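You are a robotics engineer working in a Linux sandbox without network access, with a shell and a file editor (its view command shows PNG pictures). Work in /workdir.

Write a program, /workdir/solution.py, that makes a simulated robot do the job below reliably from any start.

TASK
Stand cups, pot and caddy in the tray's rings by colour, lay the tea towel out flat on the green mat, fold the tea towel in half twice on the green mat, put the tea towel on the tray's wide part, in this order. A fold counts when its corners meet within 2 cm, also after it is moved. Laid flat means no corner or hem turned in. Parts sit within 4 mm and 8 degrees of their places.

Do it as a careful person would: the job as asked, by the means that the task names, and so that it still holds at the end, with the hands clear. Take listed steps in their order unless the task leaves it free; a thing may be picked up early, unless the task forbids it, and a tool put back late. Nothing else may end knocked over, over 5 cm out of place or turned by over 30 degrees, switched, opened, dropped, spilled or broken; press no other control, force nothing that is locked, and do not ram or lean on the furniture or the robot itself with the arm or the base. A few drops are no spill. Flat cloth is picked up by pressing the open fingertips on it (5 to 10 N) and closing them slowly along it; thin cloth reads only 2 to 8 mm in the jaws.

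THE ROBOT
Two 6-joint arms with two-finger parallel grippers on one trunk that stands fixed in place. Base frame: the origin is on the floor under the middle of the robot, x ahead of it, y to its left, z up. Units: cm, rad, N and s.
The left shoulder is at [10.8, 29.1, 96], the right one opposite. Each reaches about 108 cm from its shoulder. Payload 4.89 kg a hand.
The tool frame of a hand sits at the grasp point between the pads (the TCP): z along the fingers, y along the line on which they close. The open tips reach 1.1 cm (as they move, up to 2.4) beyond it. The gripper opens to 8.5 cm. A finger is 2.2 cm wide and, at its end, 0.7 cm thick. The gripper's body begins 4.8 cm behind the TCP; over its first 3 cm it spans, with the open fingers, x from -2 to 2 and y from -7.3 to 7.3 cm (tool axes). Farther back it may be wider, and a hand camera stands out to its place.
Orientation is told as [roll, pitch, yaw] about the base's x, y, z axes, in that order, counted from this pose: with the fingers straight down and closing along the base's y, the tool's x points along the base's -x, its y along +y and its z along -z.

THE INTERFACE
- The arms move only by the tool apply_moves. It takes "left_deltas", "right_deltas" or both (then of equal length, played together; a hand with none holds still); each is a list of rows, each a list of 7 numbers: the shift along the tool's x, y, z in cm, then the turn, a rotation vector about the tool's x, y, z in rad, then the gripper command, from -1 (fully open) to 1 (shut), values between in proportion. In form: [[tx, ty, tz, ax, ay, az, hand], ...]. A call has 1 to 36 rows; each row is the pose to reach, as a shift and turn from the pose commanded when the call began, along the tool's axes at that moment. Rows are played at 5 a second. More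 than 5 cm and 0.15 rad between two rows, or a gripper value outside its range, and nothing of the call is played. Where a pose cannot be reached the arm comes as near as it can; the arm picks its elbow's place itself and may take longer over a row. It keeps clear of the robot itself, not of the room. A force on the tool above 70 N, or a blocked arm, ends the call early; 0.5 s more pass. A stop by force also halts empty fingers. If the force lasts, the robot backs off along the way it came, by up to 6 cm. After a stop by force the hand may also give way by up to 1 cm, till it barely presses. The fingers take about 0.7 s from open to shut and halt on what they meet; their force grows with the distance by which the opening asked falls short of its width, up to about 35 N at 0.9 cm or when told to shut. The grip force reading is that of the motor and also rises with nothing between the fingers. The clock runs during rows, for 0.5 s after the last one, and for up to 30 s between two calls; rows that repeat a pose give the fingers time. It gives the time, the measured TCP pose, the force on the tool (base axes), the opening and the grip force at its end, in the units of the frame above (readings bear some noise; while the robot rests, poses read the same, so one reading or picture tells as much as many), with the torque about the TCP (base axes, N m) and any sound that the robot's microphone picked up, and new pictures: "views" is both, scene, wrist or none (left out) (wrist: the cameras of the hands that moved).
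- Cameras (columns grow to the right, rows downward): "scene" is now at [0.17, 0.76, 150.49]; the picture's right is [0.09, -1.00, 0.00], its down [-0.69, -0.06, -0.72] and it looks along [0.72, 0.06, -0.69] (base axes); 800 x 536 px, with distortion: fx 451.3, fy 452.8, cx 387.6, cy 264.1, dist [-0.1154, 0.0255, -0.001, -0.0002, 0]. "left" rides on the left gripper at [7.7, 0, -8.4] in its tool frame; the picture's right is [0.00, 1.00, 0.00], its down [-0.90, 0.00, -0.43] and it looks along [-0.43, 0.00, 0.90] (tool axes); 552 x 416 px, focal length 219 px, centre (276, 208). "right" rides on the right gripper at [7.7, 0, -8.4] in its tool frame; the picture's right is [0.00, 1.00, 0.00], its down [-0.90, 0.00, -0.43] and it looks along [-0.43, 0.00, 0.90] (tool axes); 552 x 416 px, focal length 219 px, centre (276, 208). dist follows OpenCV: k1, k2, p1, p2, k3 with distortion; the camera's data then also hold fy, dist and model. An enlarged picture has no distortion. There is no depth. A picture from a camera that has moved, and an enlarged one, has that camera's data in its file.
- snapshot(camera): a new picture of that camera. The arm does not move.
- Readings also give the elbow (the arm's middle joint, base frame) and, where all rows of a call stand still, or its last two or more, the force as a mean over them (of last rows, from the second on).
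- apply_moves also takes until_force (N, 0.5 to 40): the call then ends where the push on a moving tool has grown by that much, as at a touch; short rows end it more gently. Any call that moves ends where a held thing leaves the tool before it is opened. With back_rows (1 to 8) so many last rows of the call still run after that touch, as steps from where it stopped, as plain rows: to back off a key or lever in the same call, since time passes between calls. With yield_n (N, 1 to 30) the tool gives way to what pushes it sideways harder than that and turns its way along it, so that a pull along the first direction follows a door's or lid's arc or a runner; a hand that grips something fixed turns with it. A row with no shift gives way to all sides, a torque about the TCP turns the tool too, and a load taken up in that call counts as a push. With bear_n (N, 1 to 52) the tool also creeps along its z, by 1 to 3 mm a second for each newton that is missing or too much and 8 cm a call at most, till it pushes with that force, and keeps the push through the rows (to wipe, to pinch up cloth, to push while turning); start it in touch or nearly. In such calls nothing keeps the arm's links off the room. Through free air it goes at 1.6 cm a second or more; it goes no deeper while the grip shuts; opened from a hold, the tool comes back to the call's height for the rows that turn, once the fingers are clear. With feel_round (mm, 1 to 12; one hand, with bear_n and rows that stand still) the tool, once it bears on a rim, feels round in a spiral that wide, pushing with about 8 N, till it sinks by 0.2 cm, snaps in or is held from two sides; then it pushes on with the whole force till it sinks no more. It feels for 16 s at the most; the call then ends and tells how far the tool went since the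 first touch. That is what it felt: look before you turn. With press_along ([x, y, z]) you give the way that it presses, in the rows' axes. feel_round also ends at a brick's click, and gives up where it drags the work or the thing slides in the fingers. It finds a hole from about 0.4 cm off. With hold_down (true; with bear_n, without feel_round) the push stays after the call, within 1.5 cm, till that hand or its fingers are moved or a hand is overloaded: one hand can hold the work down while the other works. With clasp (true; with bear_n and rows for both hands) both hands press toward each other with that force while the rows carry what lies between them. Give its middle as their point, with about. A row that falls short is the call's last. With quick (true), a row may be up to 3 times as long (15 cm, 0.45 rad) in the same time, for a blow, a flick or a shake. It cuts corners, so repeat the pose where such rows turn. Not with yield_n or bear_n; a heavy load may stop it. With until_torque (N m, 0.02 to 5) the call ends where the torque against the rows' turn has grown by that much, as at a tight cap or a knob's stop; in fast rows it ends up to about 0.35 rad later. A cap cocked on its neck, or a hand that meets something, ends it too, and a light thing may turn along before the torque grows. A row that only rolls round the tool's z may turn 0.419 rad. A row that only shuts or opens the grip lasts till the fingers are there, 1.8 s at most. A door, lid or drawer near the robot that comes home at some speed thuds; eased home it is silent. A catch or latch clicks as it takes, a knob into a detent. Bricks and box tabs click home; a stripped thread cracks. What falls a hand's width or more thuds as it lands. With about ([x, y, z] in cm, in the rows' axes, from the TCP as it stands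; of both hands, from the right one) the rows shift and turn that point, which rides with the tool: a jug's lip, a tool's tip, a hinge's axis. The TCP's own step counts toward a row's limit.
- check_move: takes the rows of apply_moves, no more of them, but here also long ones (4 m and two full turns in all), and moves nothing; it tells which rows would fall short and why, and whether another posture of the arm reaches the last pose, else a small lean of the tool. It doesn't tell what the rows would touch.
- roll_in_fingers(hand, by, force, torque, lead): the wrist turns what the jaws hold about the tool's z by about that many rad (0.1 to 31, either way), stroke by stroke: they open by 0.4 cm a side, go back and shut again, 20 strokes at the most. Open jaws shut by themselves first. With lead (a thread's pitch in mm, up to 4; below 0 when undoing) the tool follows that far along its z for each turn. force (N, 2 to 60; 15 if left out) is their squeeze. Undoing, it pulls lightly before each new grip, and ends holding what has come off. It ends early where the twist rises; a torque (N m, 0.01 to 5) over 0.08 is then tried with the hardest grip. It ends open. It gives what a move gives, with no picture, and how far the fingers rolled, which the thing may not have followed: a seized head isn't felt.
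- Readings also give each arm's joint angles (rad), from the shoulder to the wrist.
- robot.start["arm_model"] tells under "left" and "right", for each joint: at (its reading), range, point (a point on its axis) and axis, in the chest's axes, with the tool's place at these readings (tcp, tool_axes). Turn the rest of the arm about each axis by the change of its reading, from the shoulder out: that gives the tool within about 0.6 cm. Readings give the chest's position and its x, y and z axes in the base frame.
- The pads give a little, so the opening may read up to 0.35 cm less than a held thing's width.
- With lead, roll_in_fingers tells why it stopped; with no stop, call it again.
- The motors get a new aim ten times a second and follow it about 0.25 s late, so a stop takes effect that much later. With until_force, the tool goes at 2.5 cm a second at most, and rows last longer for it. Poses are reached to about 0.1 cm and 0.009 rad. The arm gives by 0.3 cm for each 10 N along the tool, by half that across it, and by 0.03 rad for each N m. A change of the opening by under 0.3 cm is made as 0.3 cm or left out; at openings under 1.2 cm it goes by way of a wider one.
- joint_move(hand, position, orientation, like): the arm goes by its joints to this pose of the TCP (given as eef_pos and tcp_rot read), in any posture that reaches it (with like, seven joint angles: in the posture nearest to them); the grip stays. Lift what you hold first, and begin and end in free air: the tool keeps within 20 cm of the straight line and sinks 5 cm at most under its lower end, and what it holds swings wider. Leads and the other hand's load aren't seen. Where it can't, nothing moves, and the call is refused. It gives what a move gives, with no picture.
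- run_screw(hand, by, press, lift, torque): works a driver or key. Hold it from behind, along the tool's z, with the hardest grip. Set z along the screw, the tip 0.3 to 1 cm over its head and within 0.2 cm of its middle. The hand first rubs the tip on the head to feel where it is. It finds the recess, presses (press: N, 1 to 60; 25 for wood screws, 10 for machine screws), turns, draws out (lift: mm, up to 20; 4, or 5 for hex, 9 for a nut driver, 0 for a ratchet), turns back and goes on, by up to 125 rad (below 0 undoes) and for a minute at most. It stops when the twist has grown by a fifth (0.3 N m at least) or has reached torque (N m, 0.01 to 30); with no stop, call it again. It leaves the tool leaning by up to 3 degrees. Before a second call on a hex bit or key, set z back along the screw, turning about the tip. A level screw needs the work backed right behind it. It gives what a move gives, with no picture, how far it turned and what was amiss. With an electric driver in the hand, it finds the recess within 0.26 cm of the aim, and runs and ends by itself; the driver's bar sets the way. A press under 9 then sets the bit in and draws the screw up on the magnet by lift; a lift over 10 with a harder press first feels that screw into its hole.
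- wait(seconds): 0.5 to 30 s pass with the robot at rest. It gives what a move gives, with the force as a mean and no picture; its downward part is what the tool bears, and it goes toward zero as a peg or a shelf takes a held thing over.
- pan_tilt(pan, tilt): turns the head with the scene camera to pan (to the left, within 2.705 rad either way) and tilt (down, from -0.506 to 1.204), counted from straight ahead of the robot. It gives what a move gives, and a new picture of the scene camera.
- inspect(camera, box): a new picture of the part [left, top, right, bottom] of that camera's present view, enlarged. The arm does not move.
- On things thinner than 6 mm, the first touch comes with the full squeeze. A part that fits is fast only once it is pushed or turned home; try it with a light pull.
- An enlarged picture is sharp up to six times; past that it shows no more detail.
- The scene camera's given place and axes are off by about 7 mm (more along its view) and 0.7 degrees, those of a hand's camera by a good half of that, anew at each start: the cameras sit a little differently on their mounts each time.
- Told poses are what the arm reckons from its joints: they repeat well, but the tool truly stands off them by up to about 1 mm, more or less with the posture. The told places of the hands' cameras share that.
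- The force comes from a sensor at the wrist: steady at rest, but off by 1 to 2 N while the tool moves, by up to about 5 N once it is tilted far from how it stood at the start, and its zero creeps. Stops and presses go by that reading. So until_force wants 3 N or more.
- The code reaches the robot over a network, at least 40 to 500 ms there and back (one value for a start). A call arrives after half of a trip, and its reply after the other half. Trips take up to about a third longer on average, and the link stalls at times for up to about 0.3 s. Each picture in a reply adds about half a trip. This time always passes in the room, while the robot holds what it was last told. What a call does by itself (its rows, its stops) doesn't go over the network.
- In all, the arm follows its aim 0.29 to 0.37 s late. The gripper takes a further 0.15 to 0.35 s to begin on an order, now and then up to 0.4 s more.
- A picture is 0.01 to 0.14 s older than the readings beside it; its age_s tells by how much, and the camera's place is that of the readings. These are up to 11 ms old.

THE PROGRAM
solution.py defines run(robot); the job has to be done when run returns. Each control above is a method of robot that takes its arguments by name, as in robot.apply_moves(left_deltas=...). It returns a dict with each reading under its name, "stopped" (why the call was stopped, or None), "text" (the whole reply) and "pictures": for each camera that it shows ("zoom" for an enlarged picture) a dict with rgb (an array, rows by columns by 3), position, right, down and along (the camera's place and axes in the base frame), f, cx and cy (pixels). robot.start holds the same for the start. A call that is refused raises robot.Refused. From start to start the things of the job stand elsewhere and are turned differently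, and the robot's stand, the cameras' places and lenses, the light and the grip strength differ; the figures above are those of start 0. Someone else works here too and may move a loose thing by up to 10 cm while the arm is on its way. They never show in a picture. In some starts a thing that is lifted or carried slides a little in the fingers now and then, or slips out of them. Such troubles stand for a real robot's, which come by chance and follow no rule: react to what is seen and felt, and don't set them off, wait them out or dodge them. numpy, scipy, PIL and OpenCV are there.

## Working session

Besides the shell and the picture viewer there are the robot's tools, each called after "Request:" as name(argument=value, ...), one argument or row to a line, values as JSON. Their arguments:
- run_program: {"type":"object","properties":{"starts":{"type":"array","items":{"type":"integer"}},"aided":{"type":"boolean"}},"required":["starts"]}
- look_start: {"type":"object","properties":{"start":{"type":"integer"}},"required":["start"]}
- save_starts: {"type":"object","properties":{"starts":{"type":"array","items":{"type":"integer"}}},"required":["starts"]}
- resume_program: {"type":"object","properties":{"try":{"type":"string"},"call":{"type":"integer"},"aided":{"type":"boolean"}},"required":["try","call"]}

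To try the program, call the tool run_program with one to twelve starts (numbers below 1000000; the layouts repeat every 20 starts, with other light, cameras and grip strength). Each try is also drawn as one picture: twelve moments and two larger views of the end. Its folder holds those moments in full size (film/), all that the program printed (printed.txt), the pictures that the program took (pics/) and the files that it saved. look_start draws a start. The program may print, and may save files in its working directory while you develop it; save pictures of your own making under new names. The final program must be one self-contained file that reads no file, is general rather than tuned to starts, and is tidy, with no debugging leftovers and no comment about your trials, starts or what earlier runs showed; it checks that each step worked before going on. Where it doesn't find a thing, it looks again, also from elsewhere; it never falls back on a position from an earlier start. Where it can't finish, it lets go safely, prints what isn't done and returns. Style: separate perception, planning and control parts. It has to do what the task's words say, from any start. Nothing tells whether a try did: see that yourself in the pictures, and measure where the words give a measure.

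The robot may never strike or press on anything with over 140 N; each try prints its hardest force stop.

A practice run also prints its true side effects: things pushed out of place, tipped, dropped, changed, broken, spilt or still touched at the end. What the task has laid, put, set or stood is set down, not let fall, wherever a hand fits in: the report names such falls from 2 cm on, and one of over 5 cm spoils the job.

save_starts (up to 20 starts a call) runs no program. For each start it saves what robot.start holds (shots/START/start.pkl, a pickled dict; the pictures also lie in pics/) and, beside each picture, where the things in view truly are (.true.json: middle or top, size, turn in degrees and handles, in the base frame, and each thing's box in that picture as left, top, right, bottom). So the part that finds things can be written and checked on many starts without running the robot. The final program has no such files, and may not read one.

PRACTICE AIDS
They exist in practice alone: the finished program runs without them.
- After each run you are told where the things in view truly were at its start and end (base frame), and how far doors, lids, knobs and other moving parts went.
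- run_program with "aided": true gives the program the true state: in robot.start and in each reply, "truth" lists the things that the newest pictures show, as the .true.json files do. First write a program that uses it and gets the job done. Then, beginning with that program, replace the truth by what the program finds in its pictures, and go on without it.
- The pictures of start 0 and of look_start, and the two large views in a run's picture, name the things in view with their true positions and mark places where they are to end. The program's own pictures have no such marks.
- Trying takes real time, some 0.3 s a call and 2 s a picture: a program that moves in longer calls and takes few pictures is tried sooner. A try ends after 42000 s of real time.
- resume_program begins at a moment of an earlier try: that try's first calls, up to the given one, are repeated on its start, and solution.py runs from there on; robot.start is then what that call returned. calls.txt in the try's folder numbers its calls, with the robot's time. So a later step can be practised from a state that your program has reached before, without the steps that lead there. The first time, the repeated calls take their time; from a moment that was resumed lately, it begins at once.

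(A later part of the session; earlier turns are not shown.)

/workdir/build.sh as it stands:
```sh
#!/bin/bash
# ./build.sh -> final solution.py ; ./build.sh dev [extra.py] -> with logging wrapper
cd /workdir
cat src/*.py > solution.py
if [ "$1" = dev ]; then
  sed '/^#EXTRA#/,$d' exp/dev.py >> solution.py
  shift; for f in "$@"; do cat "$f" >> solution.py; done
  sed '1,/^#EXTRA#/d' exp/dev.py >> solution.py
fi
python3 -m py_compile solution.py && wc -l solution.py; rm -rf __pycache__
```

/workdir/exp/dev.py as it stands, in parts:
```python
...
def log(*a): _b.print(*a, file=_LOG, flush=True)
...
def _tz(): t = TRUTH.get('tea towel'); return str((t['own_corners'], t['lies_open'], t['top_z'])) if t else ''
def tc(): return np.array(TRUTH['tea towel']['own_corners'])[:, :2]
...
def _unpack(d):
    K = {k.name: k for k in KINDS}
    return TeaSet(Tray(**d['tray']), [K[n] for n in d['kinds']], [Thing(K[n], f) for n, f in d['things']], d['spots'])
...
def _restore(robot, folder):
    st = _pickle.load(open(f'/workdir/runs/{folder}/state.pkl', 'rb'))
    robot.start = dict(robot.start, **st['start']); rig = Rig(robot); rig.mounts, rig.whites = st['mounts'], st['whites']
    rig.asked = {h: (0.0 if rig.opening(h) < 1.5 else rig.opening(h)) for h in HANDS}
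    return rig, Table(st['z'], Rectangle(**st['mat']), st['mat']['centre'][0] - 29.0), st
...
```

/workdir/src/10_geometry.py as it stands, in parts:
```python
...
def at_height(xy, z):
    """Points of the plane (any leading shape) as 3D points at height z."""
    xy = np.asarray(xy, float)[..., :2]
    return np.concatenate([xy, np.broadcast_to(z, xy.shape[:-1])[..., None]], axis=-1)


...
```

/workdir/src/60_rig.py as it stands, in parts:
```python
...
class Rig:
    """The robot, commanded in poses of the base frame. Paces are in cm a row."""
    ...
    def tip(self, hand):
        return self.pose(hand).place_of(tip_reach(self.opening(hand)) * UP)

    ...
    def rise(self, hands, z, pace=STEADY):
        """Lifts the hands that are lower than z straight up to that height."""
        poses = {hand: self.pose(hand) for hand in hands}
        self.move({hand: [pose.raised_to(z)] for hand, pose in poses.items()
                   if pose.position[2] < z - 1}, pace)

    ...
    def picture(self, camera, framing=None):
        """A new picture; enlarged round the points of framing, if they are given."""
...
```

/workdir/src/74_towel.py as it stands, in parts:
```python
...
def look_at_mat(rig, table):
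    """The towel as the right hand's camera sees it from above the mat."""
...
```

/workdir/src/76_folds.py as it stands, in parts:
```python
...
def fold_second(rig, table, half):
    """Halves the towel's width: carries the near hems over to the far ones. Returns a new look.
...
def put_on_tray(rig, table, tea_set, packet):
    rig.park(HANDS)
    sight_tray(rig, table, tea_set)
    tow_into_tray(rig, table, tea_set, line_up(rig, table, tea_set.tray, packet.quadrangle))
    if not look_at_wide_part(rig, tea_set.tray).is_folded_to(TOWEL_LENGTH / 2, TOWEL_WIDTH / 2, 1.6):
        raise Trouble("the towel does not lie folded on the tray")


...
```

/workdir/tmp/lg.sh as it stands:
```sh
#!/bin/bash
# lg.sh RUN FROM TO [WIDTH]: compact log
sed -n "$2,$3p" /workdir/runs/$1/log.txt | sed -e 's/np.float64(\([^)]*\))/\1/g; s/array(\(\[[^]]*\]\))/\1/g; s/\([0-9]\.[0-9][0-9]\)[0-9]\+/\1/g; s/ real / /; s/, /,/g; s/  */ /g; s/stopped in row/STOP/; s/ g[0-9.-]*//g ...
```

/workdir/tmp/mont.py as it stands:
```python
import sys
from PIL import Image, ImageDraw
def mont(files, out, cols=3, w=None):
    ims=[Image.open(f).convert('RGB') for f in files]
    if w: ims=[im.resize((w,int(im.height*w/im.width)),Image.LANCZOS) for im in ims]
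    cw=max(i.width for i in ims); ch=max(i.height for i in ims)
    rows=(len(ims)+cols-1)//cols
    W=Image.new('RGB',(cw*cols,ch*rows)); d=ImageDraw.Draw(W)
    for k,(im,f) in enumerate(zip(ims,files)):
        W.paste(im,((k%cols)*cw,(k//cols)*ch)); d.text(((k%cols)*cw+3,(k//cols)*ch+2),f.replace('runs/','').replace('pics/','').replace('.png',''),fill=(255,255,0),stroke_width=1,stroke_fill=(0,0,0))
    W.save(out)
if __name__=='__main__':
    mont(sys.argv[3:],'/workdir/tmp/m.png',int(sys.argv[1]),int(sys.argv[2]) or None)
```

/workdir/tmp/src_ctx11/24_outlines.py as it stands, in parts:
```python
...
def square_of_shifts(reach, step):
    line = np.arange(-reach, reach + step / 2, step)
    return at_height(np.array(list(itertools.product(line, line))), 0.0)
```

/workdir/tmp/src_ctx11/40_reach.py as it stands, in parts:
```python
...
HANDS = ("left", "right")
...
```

```bash
cd /workdir; cat > exp/z4.py <<'E'
def snap(rig, tag, c=None, r=12):
    c = tc().mean(axis=0) if c is None else c
    rig.picture('scene', at_height(c + square_of_shifts(r, 2 * r)[:, :2], 74.0)); log('SNAP', tag, _tz())
def _after(name, tag, where):
    f = globals()[name]
    def g(rig, *a, **k):
        r = f(rig, *a, **k); snap(rig, tag, where(rig)); return r
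    globals()[name] = g
_sw = Rig.sweep_jaws
def sweep(rig, hands, opening, *a):
    if list(hands) == ['left'] and opening > 5: snap(rig, 'towed', rig.tip('left')[:2])
    _sw(rig, hands, opening, *a)
    if list(hands) == ['left']: snap(rig, f'swept {opening}', rig.tip('left')[:2]); rig.picture('left')
Rig.sweep_jaws = sweep
_after('work_jaws', 'jaws', lambda rig: (rig.tip('left') + rig.tip('right'))[:2] / 2)
_after('fold_second', 'packet', lambda rig: tc().mean(axis=0) + (-5, 10))
_after('put_on_tray', 'end', lambda rig: rig.tip('left')[:2])
def run(robot):
    rig, table, st = _restore(robot, '026_start37'); ts = _unpack(st['tea_set'])
    rig.rise(HANDS, 85)
    half = look_at_mat(rig, table)
    try: put_on_tray(rig, table, ts, fold_second(rig, table, half))
    except Trouble as t: log('TROUBLE', t); snap(rig, 'trouble', rig.tip('left')[:2])
E
./build.sh dev exp/z4.py
```

```text
2657 solution.py
```

Request:
resume_program(
  try="027_start37",
  call=137,
  aided=true,
)

```text
start 37: the program ran to its end; ended at 486 s after 56 calls; force stops 0; side effects: none; picture: runs/032_start37/film.png
truly, at the start (base frame, cm): tea tray middle [95.8, 24.4, 73.0], turned -92.0 degrees; small tea cup middle [70.5, 5.3, 74.6], turned -90.0 degrees; small tea cup middle [90.5, 3.4, 74.6], turned -65.0 degrees; sugar pot middle [62.7, 5.6, 74.8], turned -92.0 degrees; tea caddy middle [81.2, 3.5, 74.8], turned 44.0 degrees; tea towel middle [63.9, 26.6, 74.1], its own corners [[61.7, 40.2, 72.1], [57.3, 31.6, 72.1], [70.2, 13.3, 72.2], [72.6, 16.9, 72.1]], 24% lying open; green mat top [84.0, -25.2, 72.0], turned -90.0 degrees; tray's wide part top [95.7, 20.7, 72.6], turned -92.0 degrees
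truly, at the end (base frame, cm): tea tray middle [95.8, 24.4, 73.0], turned -92.0 degrees; small tea cup middle [92.7, 34.6, 75.2], turned -90.0 degrees; small tea cup middle [85.9, 34.8, 75.2], turned -65.0 degrees; sugar pot middle [99.5, 34.5, 75.4], turned -93.0 degrees; tea caddy middle [106.4, 34.2, 75.4], turned 35.0 degrees; tea towel middle [96.5, 19.7, 73.1], its own corners [[89.3, 11.1, 73.9], [86.9, 11.5, 72.9], [86.7, 11.1, 72.7], [89.3, 11.3, 73.9]], 25% lying open; green mat top [84.0, -25.2, 72.0], turned -90.0 degrees; tray's wide part top [95.7, 20.7, 72.6], turned -92.0 degrees; folded yellow t-shirt middle [68.8, -71.4, 75.1], turned 1.0 degrees; folded yellow t-shirt middle [68.5, -71.6, 73.0], turned -1.0 degrees
```

```bash
cd /workdir; tmp/lg.sh 032_start37 1 200 250 | grep -v " pic "; ls runs/032_start37/pics | tail -20 | tr '\n' ' '; python3 tmp/mont.py 4 450 $(ls runs/032_start37/pics/*.png | grep -v 000_ | tail -16)
```

```text
WALL 20:49:15
 1 1 t 345.9 n1 l [62.99,23.58,96.0] [-0. 0. -0.6] F[-0.9,0.5,-0.8] w2.85 r [73.32,-25.38,114.12] [ 0. -0. 0.] F[-0.2,0.5,-0.6] w2.85 
 > look_at_mat top1 area 661 [ 75.26 -17.01] d[29.67 29.96] b[21.8 21.93] skew 0.2 dir 90 mf 0.3 lack [ 0.3 0.2 -0.1 0.1] SPREAD [28.9 29.8 0.5 0.6 29.5 29.2]
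STAGE fold_second after call 2
STAGE hang_over_edge after call 2
 3 6 t 350.7 n16 l [71.11,-7.98,76.96] [ 0. -0. -1.58] F[-0.5,0.7,-0.6] w8.0 r [71.19,-26.08,76.93] [0. 0. 1.57] F[-0.2,0.6,-0.2] w8.03 
 4 9 t 352.9 n6 l [71.35,-7.86,73.91] [ 0. -0. -1.58] F[-1.1,-0.2,0.0] w8.0 r [71.27,-26.06,73.85] [ 0. -0.01 1.57] F[-0.3,0.5,-0.4] w8.03 
 5 37 t 358.5 n23 l [59.86,-2.2,73.53] [ 0. 0. -1.57] F[1.9,0.6,5.2] w8.07 r [59.84,-20.37,73.49] [-0.01 0. 1.57] F[2.4,0.5,6.3] w8.15 
 6 44 t 359.9 n6 l [59.7,-2.21,79.08] [-0. 0. -1.57] F[-1.3,0.5,-1.7] w8.0 r [59.72,-20.33,79.09] [-0.01 -0. 1.57] F[-0.2,0.5,-1.2] w8.0 STOP 4 (right hand): the held thing left the tool; the comma
 7 50 t 361.7 n4 l [59.8,-2.18,85.12] [ 0.01 0. -1.57] F[-0.6,-0.4,-1.0] w8.0 r [59.87,-20.32,85.1] [-0.01 -0. 1.57] F[0.0,0.4,-1.0] w8.0 
 8 53 t 365.5 n14 l [63.06,23.65,95.92] [-0. -0. -0.6] F[-0.2,-0.1,-0.3] w8.0 r [73.28,-25.36,114.06] [-0. 0. -0.] F[-0.3,0.3,-1.3] w8.0 
 > look_at_mat top2 area 438 [ 68.74 -11.32] d[19.96 19.9 ] b[21.77 21.61] skew 0.1 dir 90 mf 0.1 lack [0.2 0.3 0.1 0.1] SPREAD [23.5 23.9 0.5 0.6 24.1 23.3]
 10 57 t 370.3 n16 l [50.73,-2.58,87.14] [ 0.28 -0.21 -1.63] F[-0.3,1.3,0.2] w8.46 r [50.78,-19.73,87.18] [-0.28 0.22 1.51] F[-0.1,0.3,-0.2] w8.46 
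 11 60 t 374.1 n14 l [53.06,-2.61,69.53] [ 1.28 -0.07 -1.78] F[-0.4,2.1,6.5] w8.46 r [53.28,-19.42,69.11] [-1.32 0.05 1.36] F[-2.5,-0.9,-0.2] w8.46 left hand out of reach,approached as far as the arm can: row 14 (row 14: the arm would meet the other 
 12 75 t 379.1 n20 l [53.03,-2.51,74.93] [ 1.33 -0.05 -1.78] F[0.5,2.5,6.3] w8.46 r [53.02,-19.62,74.87] [-1.33 0.05 1.35] F[-2.3,-0.8,-1.2] w8.46 
 13 84 t 381.3 n13 l [50.67,-2.26,74.01] [ 1.27 -0.07 -1.78] F[0.2,1.1,6.4] w3.35 r [51.01,-19.31,74.24] [-1.28 0.07 1.36] F[-1.8,-1.1,-0.5] w3.39 right hand out of reach,approached as far as the arm can: row 6 (row 6: the arm would meet the other ar
 14 92 t 383.6 n9 l [50.67,-2.33,74.08] [ 1.27 -0.07 -1.78] F[0.2,1.2,5.2] w3.39 r [50.91,-19.32,74.22] [-1.27 0.07 1.36] F[-2.1,-0.5,-0.5] w3.43 right hand out of reach,approached as far as the arm can: row 2 (row 2: the arm would meet the other arm
 15 96 t 384.8 n8 l [50.66,-2.23,74.12] [ 1.27 -0.07 -1.78] F[0.2,1.1,5.3] w3.39 r [50.91,-19.32,74.22] [-1.27 0.07 1.36] F[-2.1,-0.6,-0.6] w3.43 right hand out of reach,approached as far as the arm can: row 1 (row 1: the arm would meet the other arm
 16 103 t 386.8 n7 l [50.35,-2.32,73.9] [ 1.26 -0.06 -1.79] F[0.8,2.1,5.9] w2.61 r [50.86,-19.32,74.17] [-1.27 0.07 1.36] F[-1.9,-0.6,-0.6] w2.54 right hand out of reach,approached as far as the arm can: row 1 (row 1: the arm would meet the other arm
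 17 109 t 388.7 n6 l [50.05,-2.26,73.73] [ 1.25 -0.07 -1.78] F[0.9,1.4,5.3] w1.68 r [50.77,-19.3,74.09] [-1.27 0.07 1.36] F[-1.9,-0.6,-0.5] w1.72 right hand out of reach,approached as far as the arm can: row 1 (row 1: the arm would meet the other arm
 18 117 t 390.6 n5 l [49.74,-2.27,73.51] [ 1.24 -0.07 -1.78] F[-0.1,1.9,5.5] w0.82 r [50.77,-19.3,74.1] [-1.27 0.07 1.36] F[-1.9,-0.5,-0.7] w0.9 right hand out of reach,approached as far as the arm can: row 1 (row 1: the arm would meet the other arm;
 19 126 t 392.5 n4 l [49.66,-2.25,73.45] [ 1.23 -0.08 -1.78] F[0.5,1.7,6.2] w0.23 r [50.63,-19.33,74.08] [-1.27 0.07 1.36] F[-2.1,-0.7,-0.6] w0.27 right hand out of reach,approached as far as the arm can: row 1 (row 1: the arm would meet the other ar
SNAP jaws ([[49.4,-21.1,74.5],[78.1,-22.3,72.3],[78.7,-22.2,72.3],[49.6,-20.9,74.3]],0.49,74.5)
 21 147 t 395.6 n8 l [45.97,-2.18,76.61] [ 0.84 -0.15 -1.74] F[0.2,1.8,3.5] w0.23 r [46.03,-19.19,76.6] [-0.83 0.15 1.41] F[-0.5,0.1,-0.6] w0.27 
 22 165 t 398.3 n18 l [46.07,-1.41,76.64] [ 0.84 -0.15 -1.74] F[-0.2,-0.5,3.7] w0.23 r [46.1,-19.99,76.69] [-0.83 0.15 1.41] F[-0.7,1.7,-0.8] w0.27 STOP 9 (right hand): the force on the tool changed by as muc
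 > pull_taut 18.56
 23 192 t 402.1 n14 l [58.63,-1.68,85.51] [ 0.02 -0.22 -1.57] F[-0.2,0.1,-1.4] w0.23 r [58.58,-19.87,85.55] [-0.02 0.22 1.57] F[-0.6,0.9,-0.5] w0.27 
 > sight_far_hem ('left',73.35,73.55,[[58.6,-21.7],[72.8,-22.9],[73.4,-22.8],[58.5,-21.5]])
 > sight_far_hem ('right',73.35,73.35,[[58.6,-21.7],[72.8,-22.9],[73.4,-22.8],[58.5,-21.5]])
 26 233 t 407.5 n17 l [71.25,-1.68,75.96] [-0.59 -0.18 -1.45] F[0.0,-1.7,-2.7] w0.23 r [70.91,-19.91,75.89] [0.59 0.19 1.69] F[-1.8,1.1,-0.1] w0.27 
 27 245 t 410.6 n10 l [72.33,-1.84,76.1] [ 0. -0.22 -1.57] F[0.2,0.4,-1.7] w4.52 r [71.93,-19.87,76.24] [-0. 0.22 1.57] F[0.1,0.9,-1.1] w4.56 
SNAP jaws ([[74.0,-22.2,72.6],[72.8,-22.9,72.2],[73.4,-22.8,72.2],[73.8,-21.8,72.8]],0.26,74.1)
 29 255 t 415.0 n14 l [75.3,-1.69,74.69] [ 0. -0.22 -1.58] F[1.1,0.1,1.2] w4.52 r [75.14,-19.77,74.74] [0. 0.23 1.57] F[-1.2,0.7,4.7] w4.6 
 30 262 t 417.2 n6 l [75.3,-1.78,84.91] [ 0. -0.22 -1.58] F[-0.8,0.4,-2.2] w4.52 r [75.1,-19.87,84.84] [-0. 0.23 1.57] F[-0.2,0.9,-0.7] w4.56 
 31 265 t 421.2 n15 l [62.98,23.68,96.15] [-0. -0. -0.59] F[-0.8,-0.2,-1.2] w4.52 r [73.37,-25.45,114.05] [-0. 0. 0.] F[0.2,0.6,-1.0] w4.56 
 > look_at_mat top3 area 332 [ 66.36 -11.58] d[14.89 14.9 ] b[21.98 21.94] skew 0.6 dir 91 mf 0.2 lack [0.3 0.5 0. 0.3] SPREAD [1.3 0.9 0.4 0.6 0.8 1.3]
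 > fold_second PACKET ([[74.0,-22.2,72.6],[72.9,-22.9,72.2],[73.5,-22.8,72.2],[73.8,-21.9,72.8]],0.26,74.1)
SNAP packet ([[74.0,-22.2,72.6],[72.9,-22.9,72.2],[73.5,-22.8,72.2],[73.8,-21.9,72.8]],0.26,74.1)
STAGE put_on_tray after call 33
 34 269 t 425.5 n11 l [48.12,62.08,104.02] [ 0. 0.01 -0.01] F[-0.5,-0.8,-0.8] w4.52 r [49.95,-49.94,104.01] [0. 0. 0.] F[0.3,0.8,-0.6] w4.56 
 > refine_tray ([95.94,24.18],0.82,'err [ 0.14 -0.22] 0.2')
STAGE line_up after call 35
 36 273 t 431.6 n21 l [66.48,-11.58,77.02] [ 0. -0. 0.01] F[-1.0,1.2,0.1] w8.0 
 37 275 t 433.8 n6 l [66.33,-11.57,73.98] [0. 0.01 0. ] F[-1.4,0.4,-0.3] w8.0 
 38 325 t 442.0 n36 l [67.63,11.12,73.65] [ 0.01 -0. -1.6 ] F[-0.3,-1.3,5.2] w8.07 
 39 345 t 445.6 n13 l [68.16,21.44,73.67] [ 0. 0.01 -1.6 ] F[-0.2,-1.6,4.8] w8.07 
 40 350 t 447.8 n6 l [68.17,21.55,84.85] [-0. 0.01 -1.6 ] F[-0.8,0.7,-0.2] w8.0 
 41 352 t 451.9 n14 l [68.67,21.41,92.7] [ 0. 0. -0.] F[-0.9,-0.5,-0.4] w8.0 
 > line_up ([78.63,21.07],[[57.4,13.9],[56.7,15.1],[56.8,14.5],[57.7,14.2]])
STAGE tow_into_tray after call 42
 43 355 t 456.5 n16 l [75.42,21.13,77.1] [-0. 0. -1.6] F[-1.0,-0.1,-0.4] w8.0 
 44 357 t 458.6 n6 l [75.44,21.13,73.98] [-0. 0. -1.6] F[-1.0,-0.3,0.1] w8.0 
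 45 387 t 464.0 n22 l [72.02,21.23,74.87] [ 0.01 -0.01 -1.61] F[0.6,-1.0,6.2] w0.66 
SNAP swept 0.0 ([[58.4,14.0,72.6],[57.7,15.2,72.2],[57.7,14.6,72.2],[58.7,14.3,72.8]],0.2,75.9)
 48 439 t 470.4 n22 l [105.34,20.62,75.65] [ 0.51 -0.08 -1.62] F[-3.3,1.2,10.6] w0.62 
SNAP towed ([[93.5,12.4,73.3],[91.3,13.4,72.9],[91.0,12.9,72.7],[93.7,12.7,73.4]],0.2,77.8)
 50 490 t 477.4 n23 l [101.72,20.7,74.92] [ 0.5 -0.08 -1.62] F[0.3,1.4,5.6] w8.27 
SNAP swept 8.0 ([[89.4,11.1,73.8],[86.9,11.5,72.9],[86.8,11.1,72.7],[89.4,11.3,73.9]],0.25,75.4)
 53 505 t 480.7 n6 l [101.69,20.73,84.92] [ 0.5 -0.08 -1.62] F[-0.2,1.0,1.7] w8.03 
 54 507 t 485.2 n17 l [93.0,21.17,95.16] [-0.03 -0.12 0. ] F[-1.0,0.6,0.8] w8.03 
 > look_at_wide_part TRAY ([[89.3,11.1,73.9],[86.9,11.5,72.9],[86.7,11.1,72.7],[89.3,11.3,73.9]],0.25,75.3)
 > look_at_wide_part top4 area 320 [96.65 19.86] d[22.29 21.37] b[14.05 15.3 ] skew 0.3 dir 99 mf 1.2 lack [0.5 1. 0.1 1.2] SPREAD [2.4 2.6 0.2 0.4 2.6 2.4]
SNAP end ([[89.3,11.1,73.9],[86.9,11.5,72.9],[86.7,11.1,72.7],[89.3,11.3,73.9]],0.25,75.3)
END 508
209_zoom.json 209_zoom.png 211_zoom.json 211_zoom.png 219_left.json 219_left.png 224_zoom.json 224_zoom.png 225_left.json 225_left.png 227_zoom.json 227_zoom.png 229_zoom.json 229_zoom.png 230_left.json 230_left.png 234_zoom.json 234_zoom.png 235_zoom.json 235_zoom.png 
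```

View /workdir/tmp/m.png

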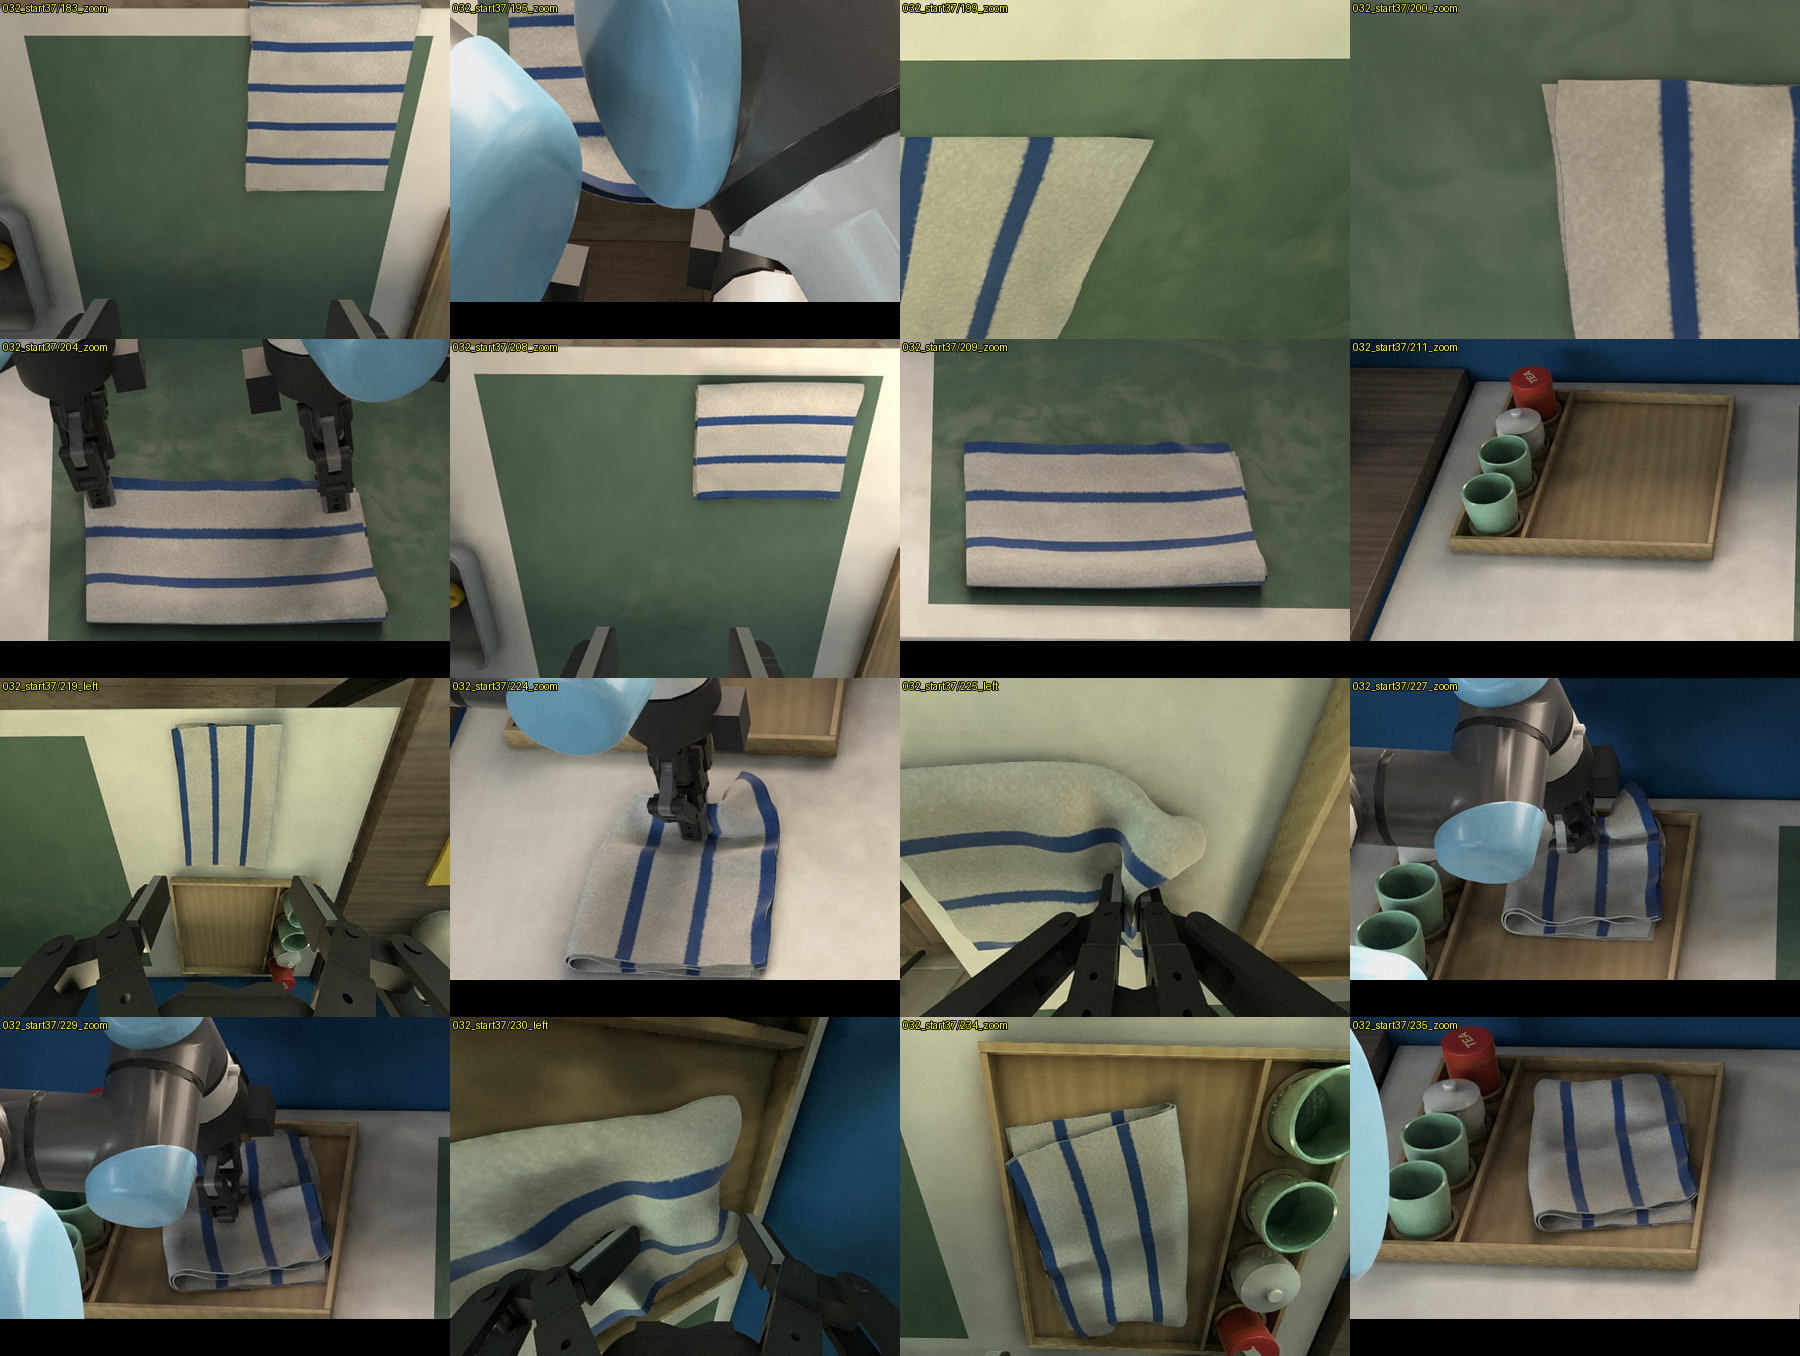

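```bash
cd /workdir; wc -l src/*.py
```

```text
    16 src/00_head.py
   190 src/10_geometry.py
   140 src/20_camera.py
   131 src/22_mat.py
   120 src/24_outlines.py
   223 src/26_things.py
   199 src/30_towel.py
   105 src/40_reach.py
   102 src/42_grasps.py
   164 src/44_pinches.py
    90 src/45_strokes.py
   108 src/46_tracks.py
   153 src/60_rig.py
    85 src/62_cloth.py
   103 src/70_table.py
   161 src/72_tea_set.py
   116 src/74_towel.py
   112 src/75_flat.py
   159 src/76_folds.py
    34 src/90_run.py
  2511 total
```

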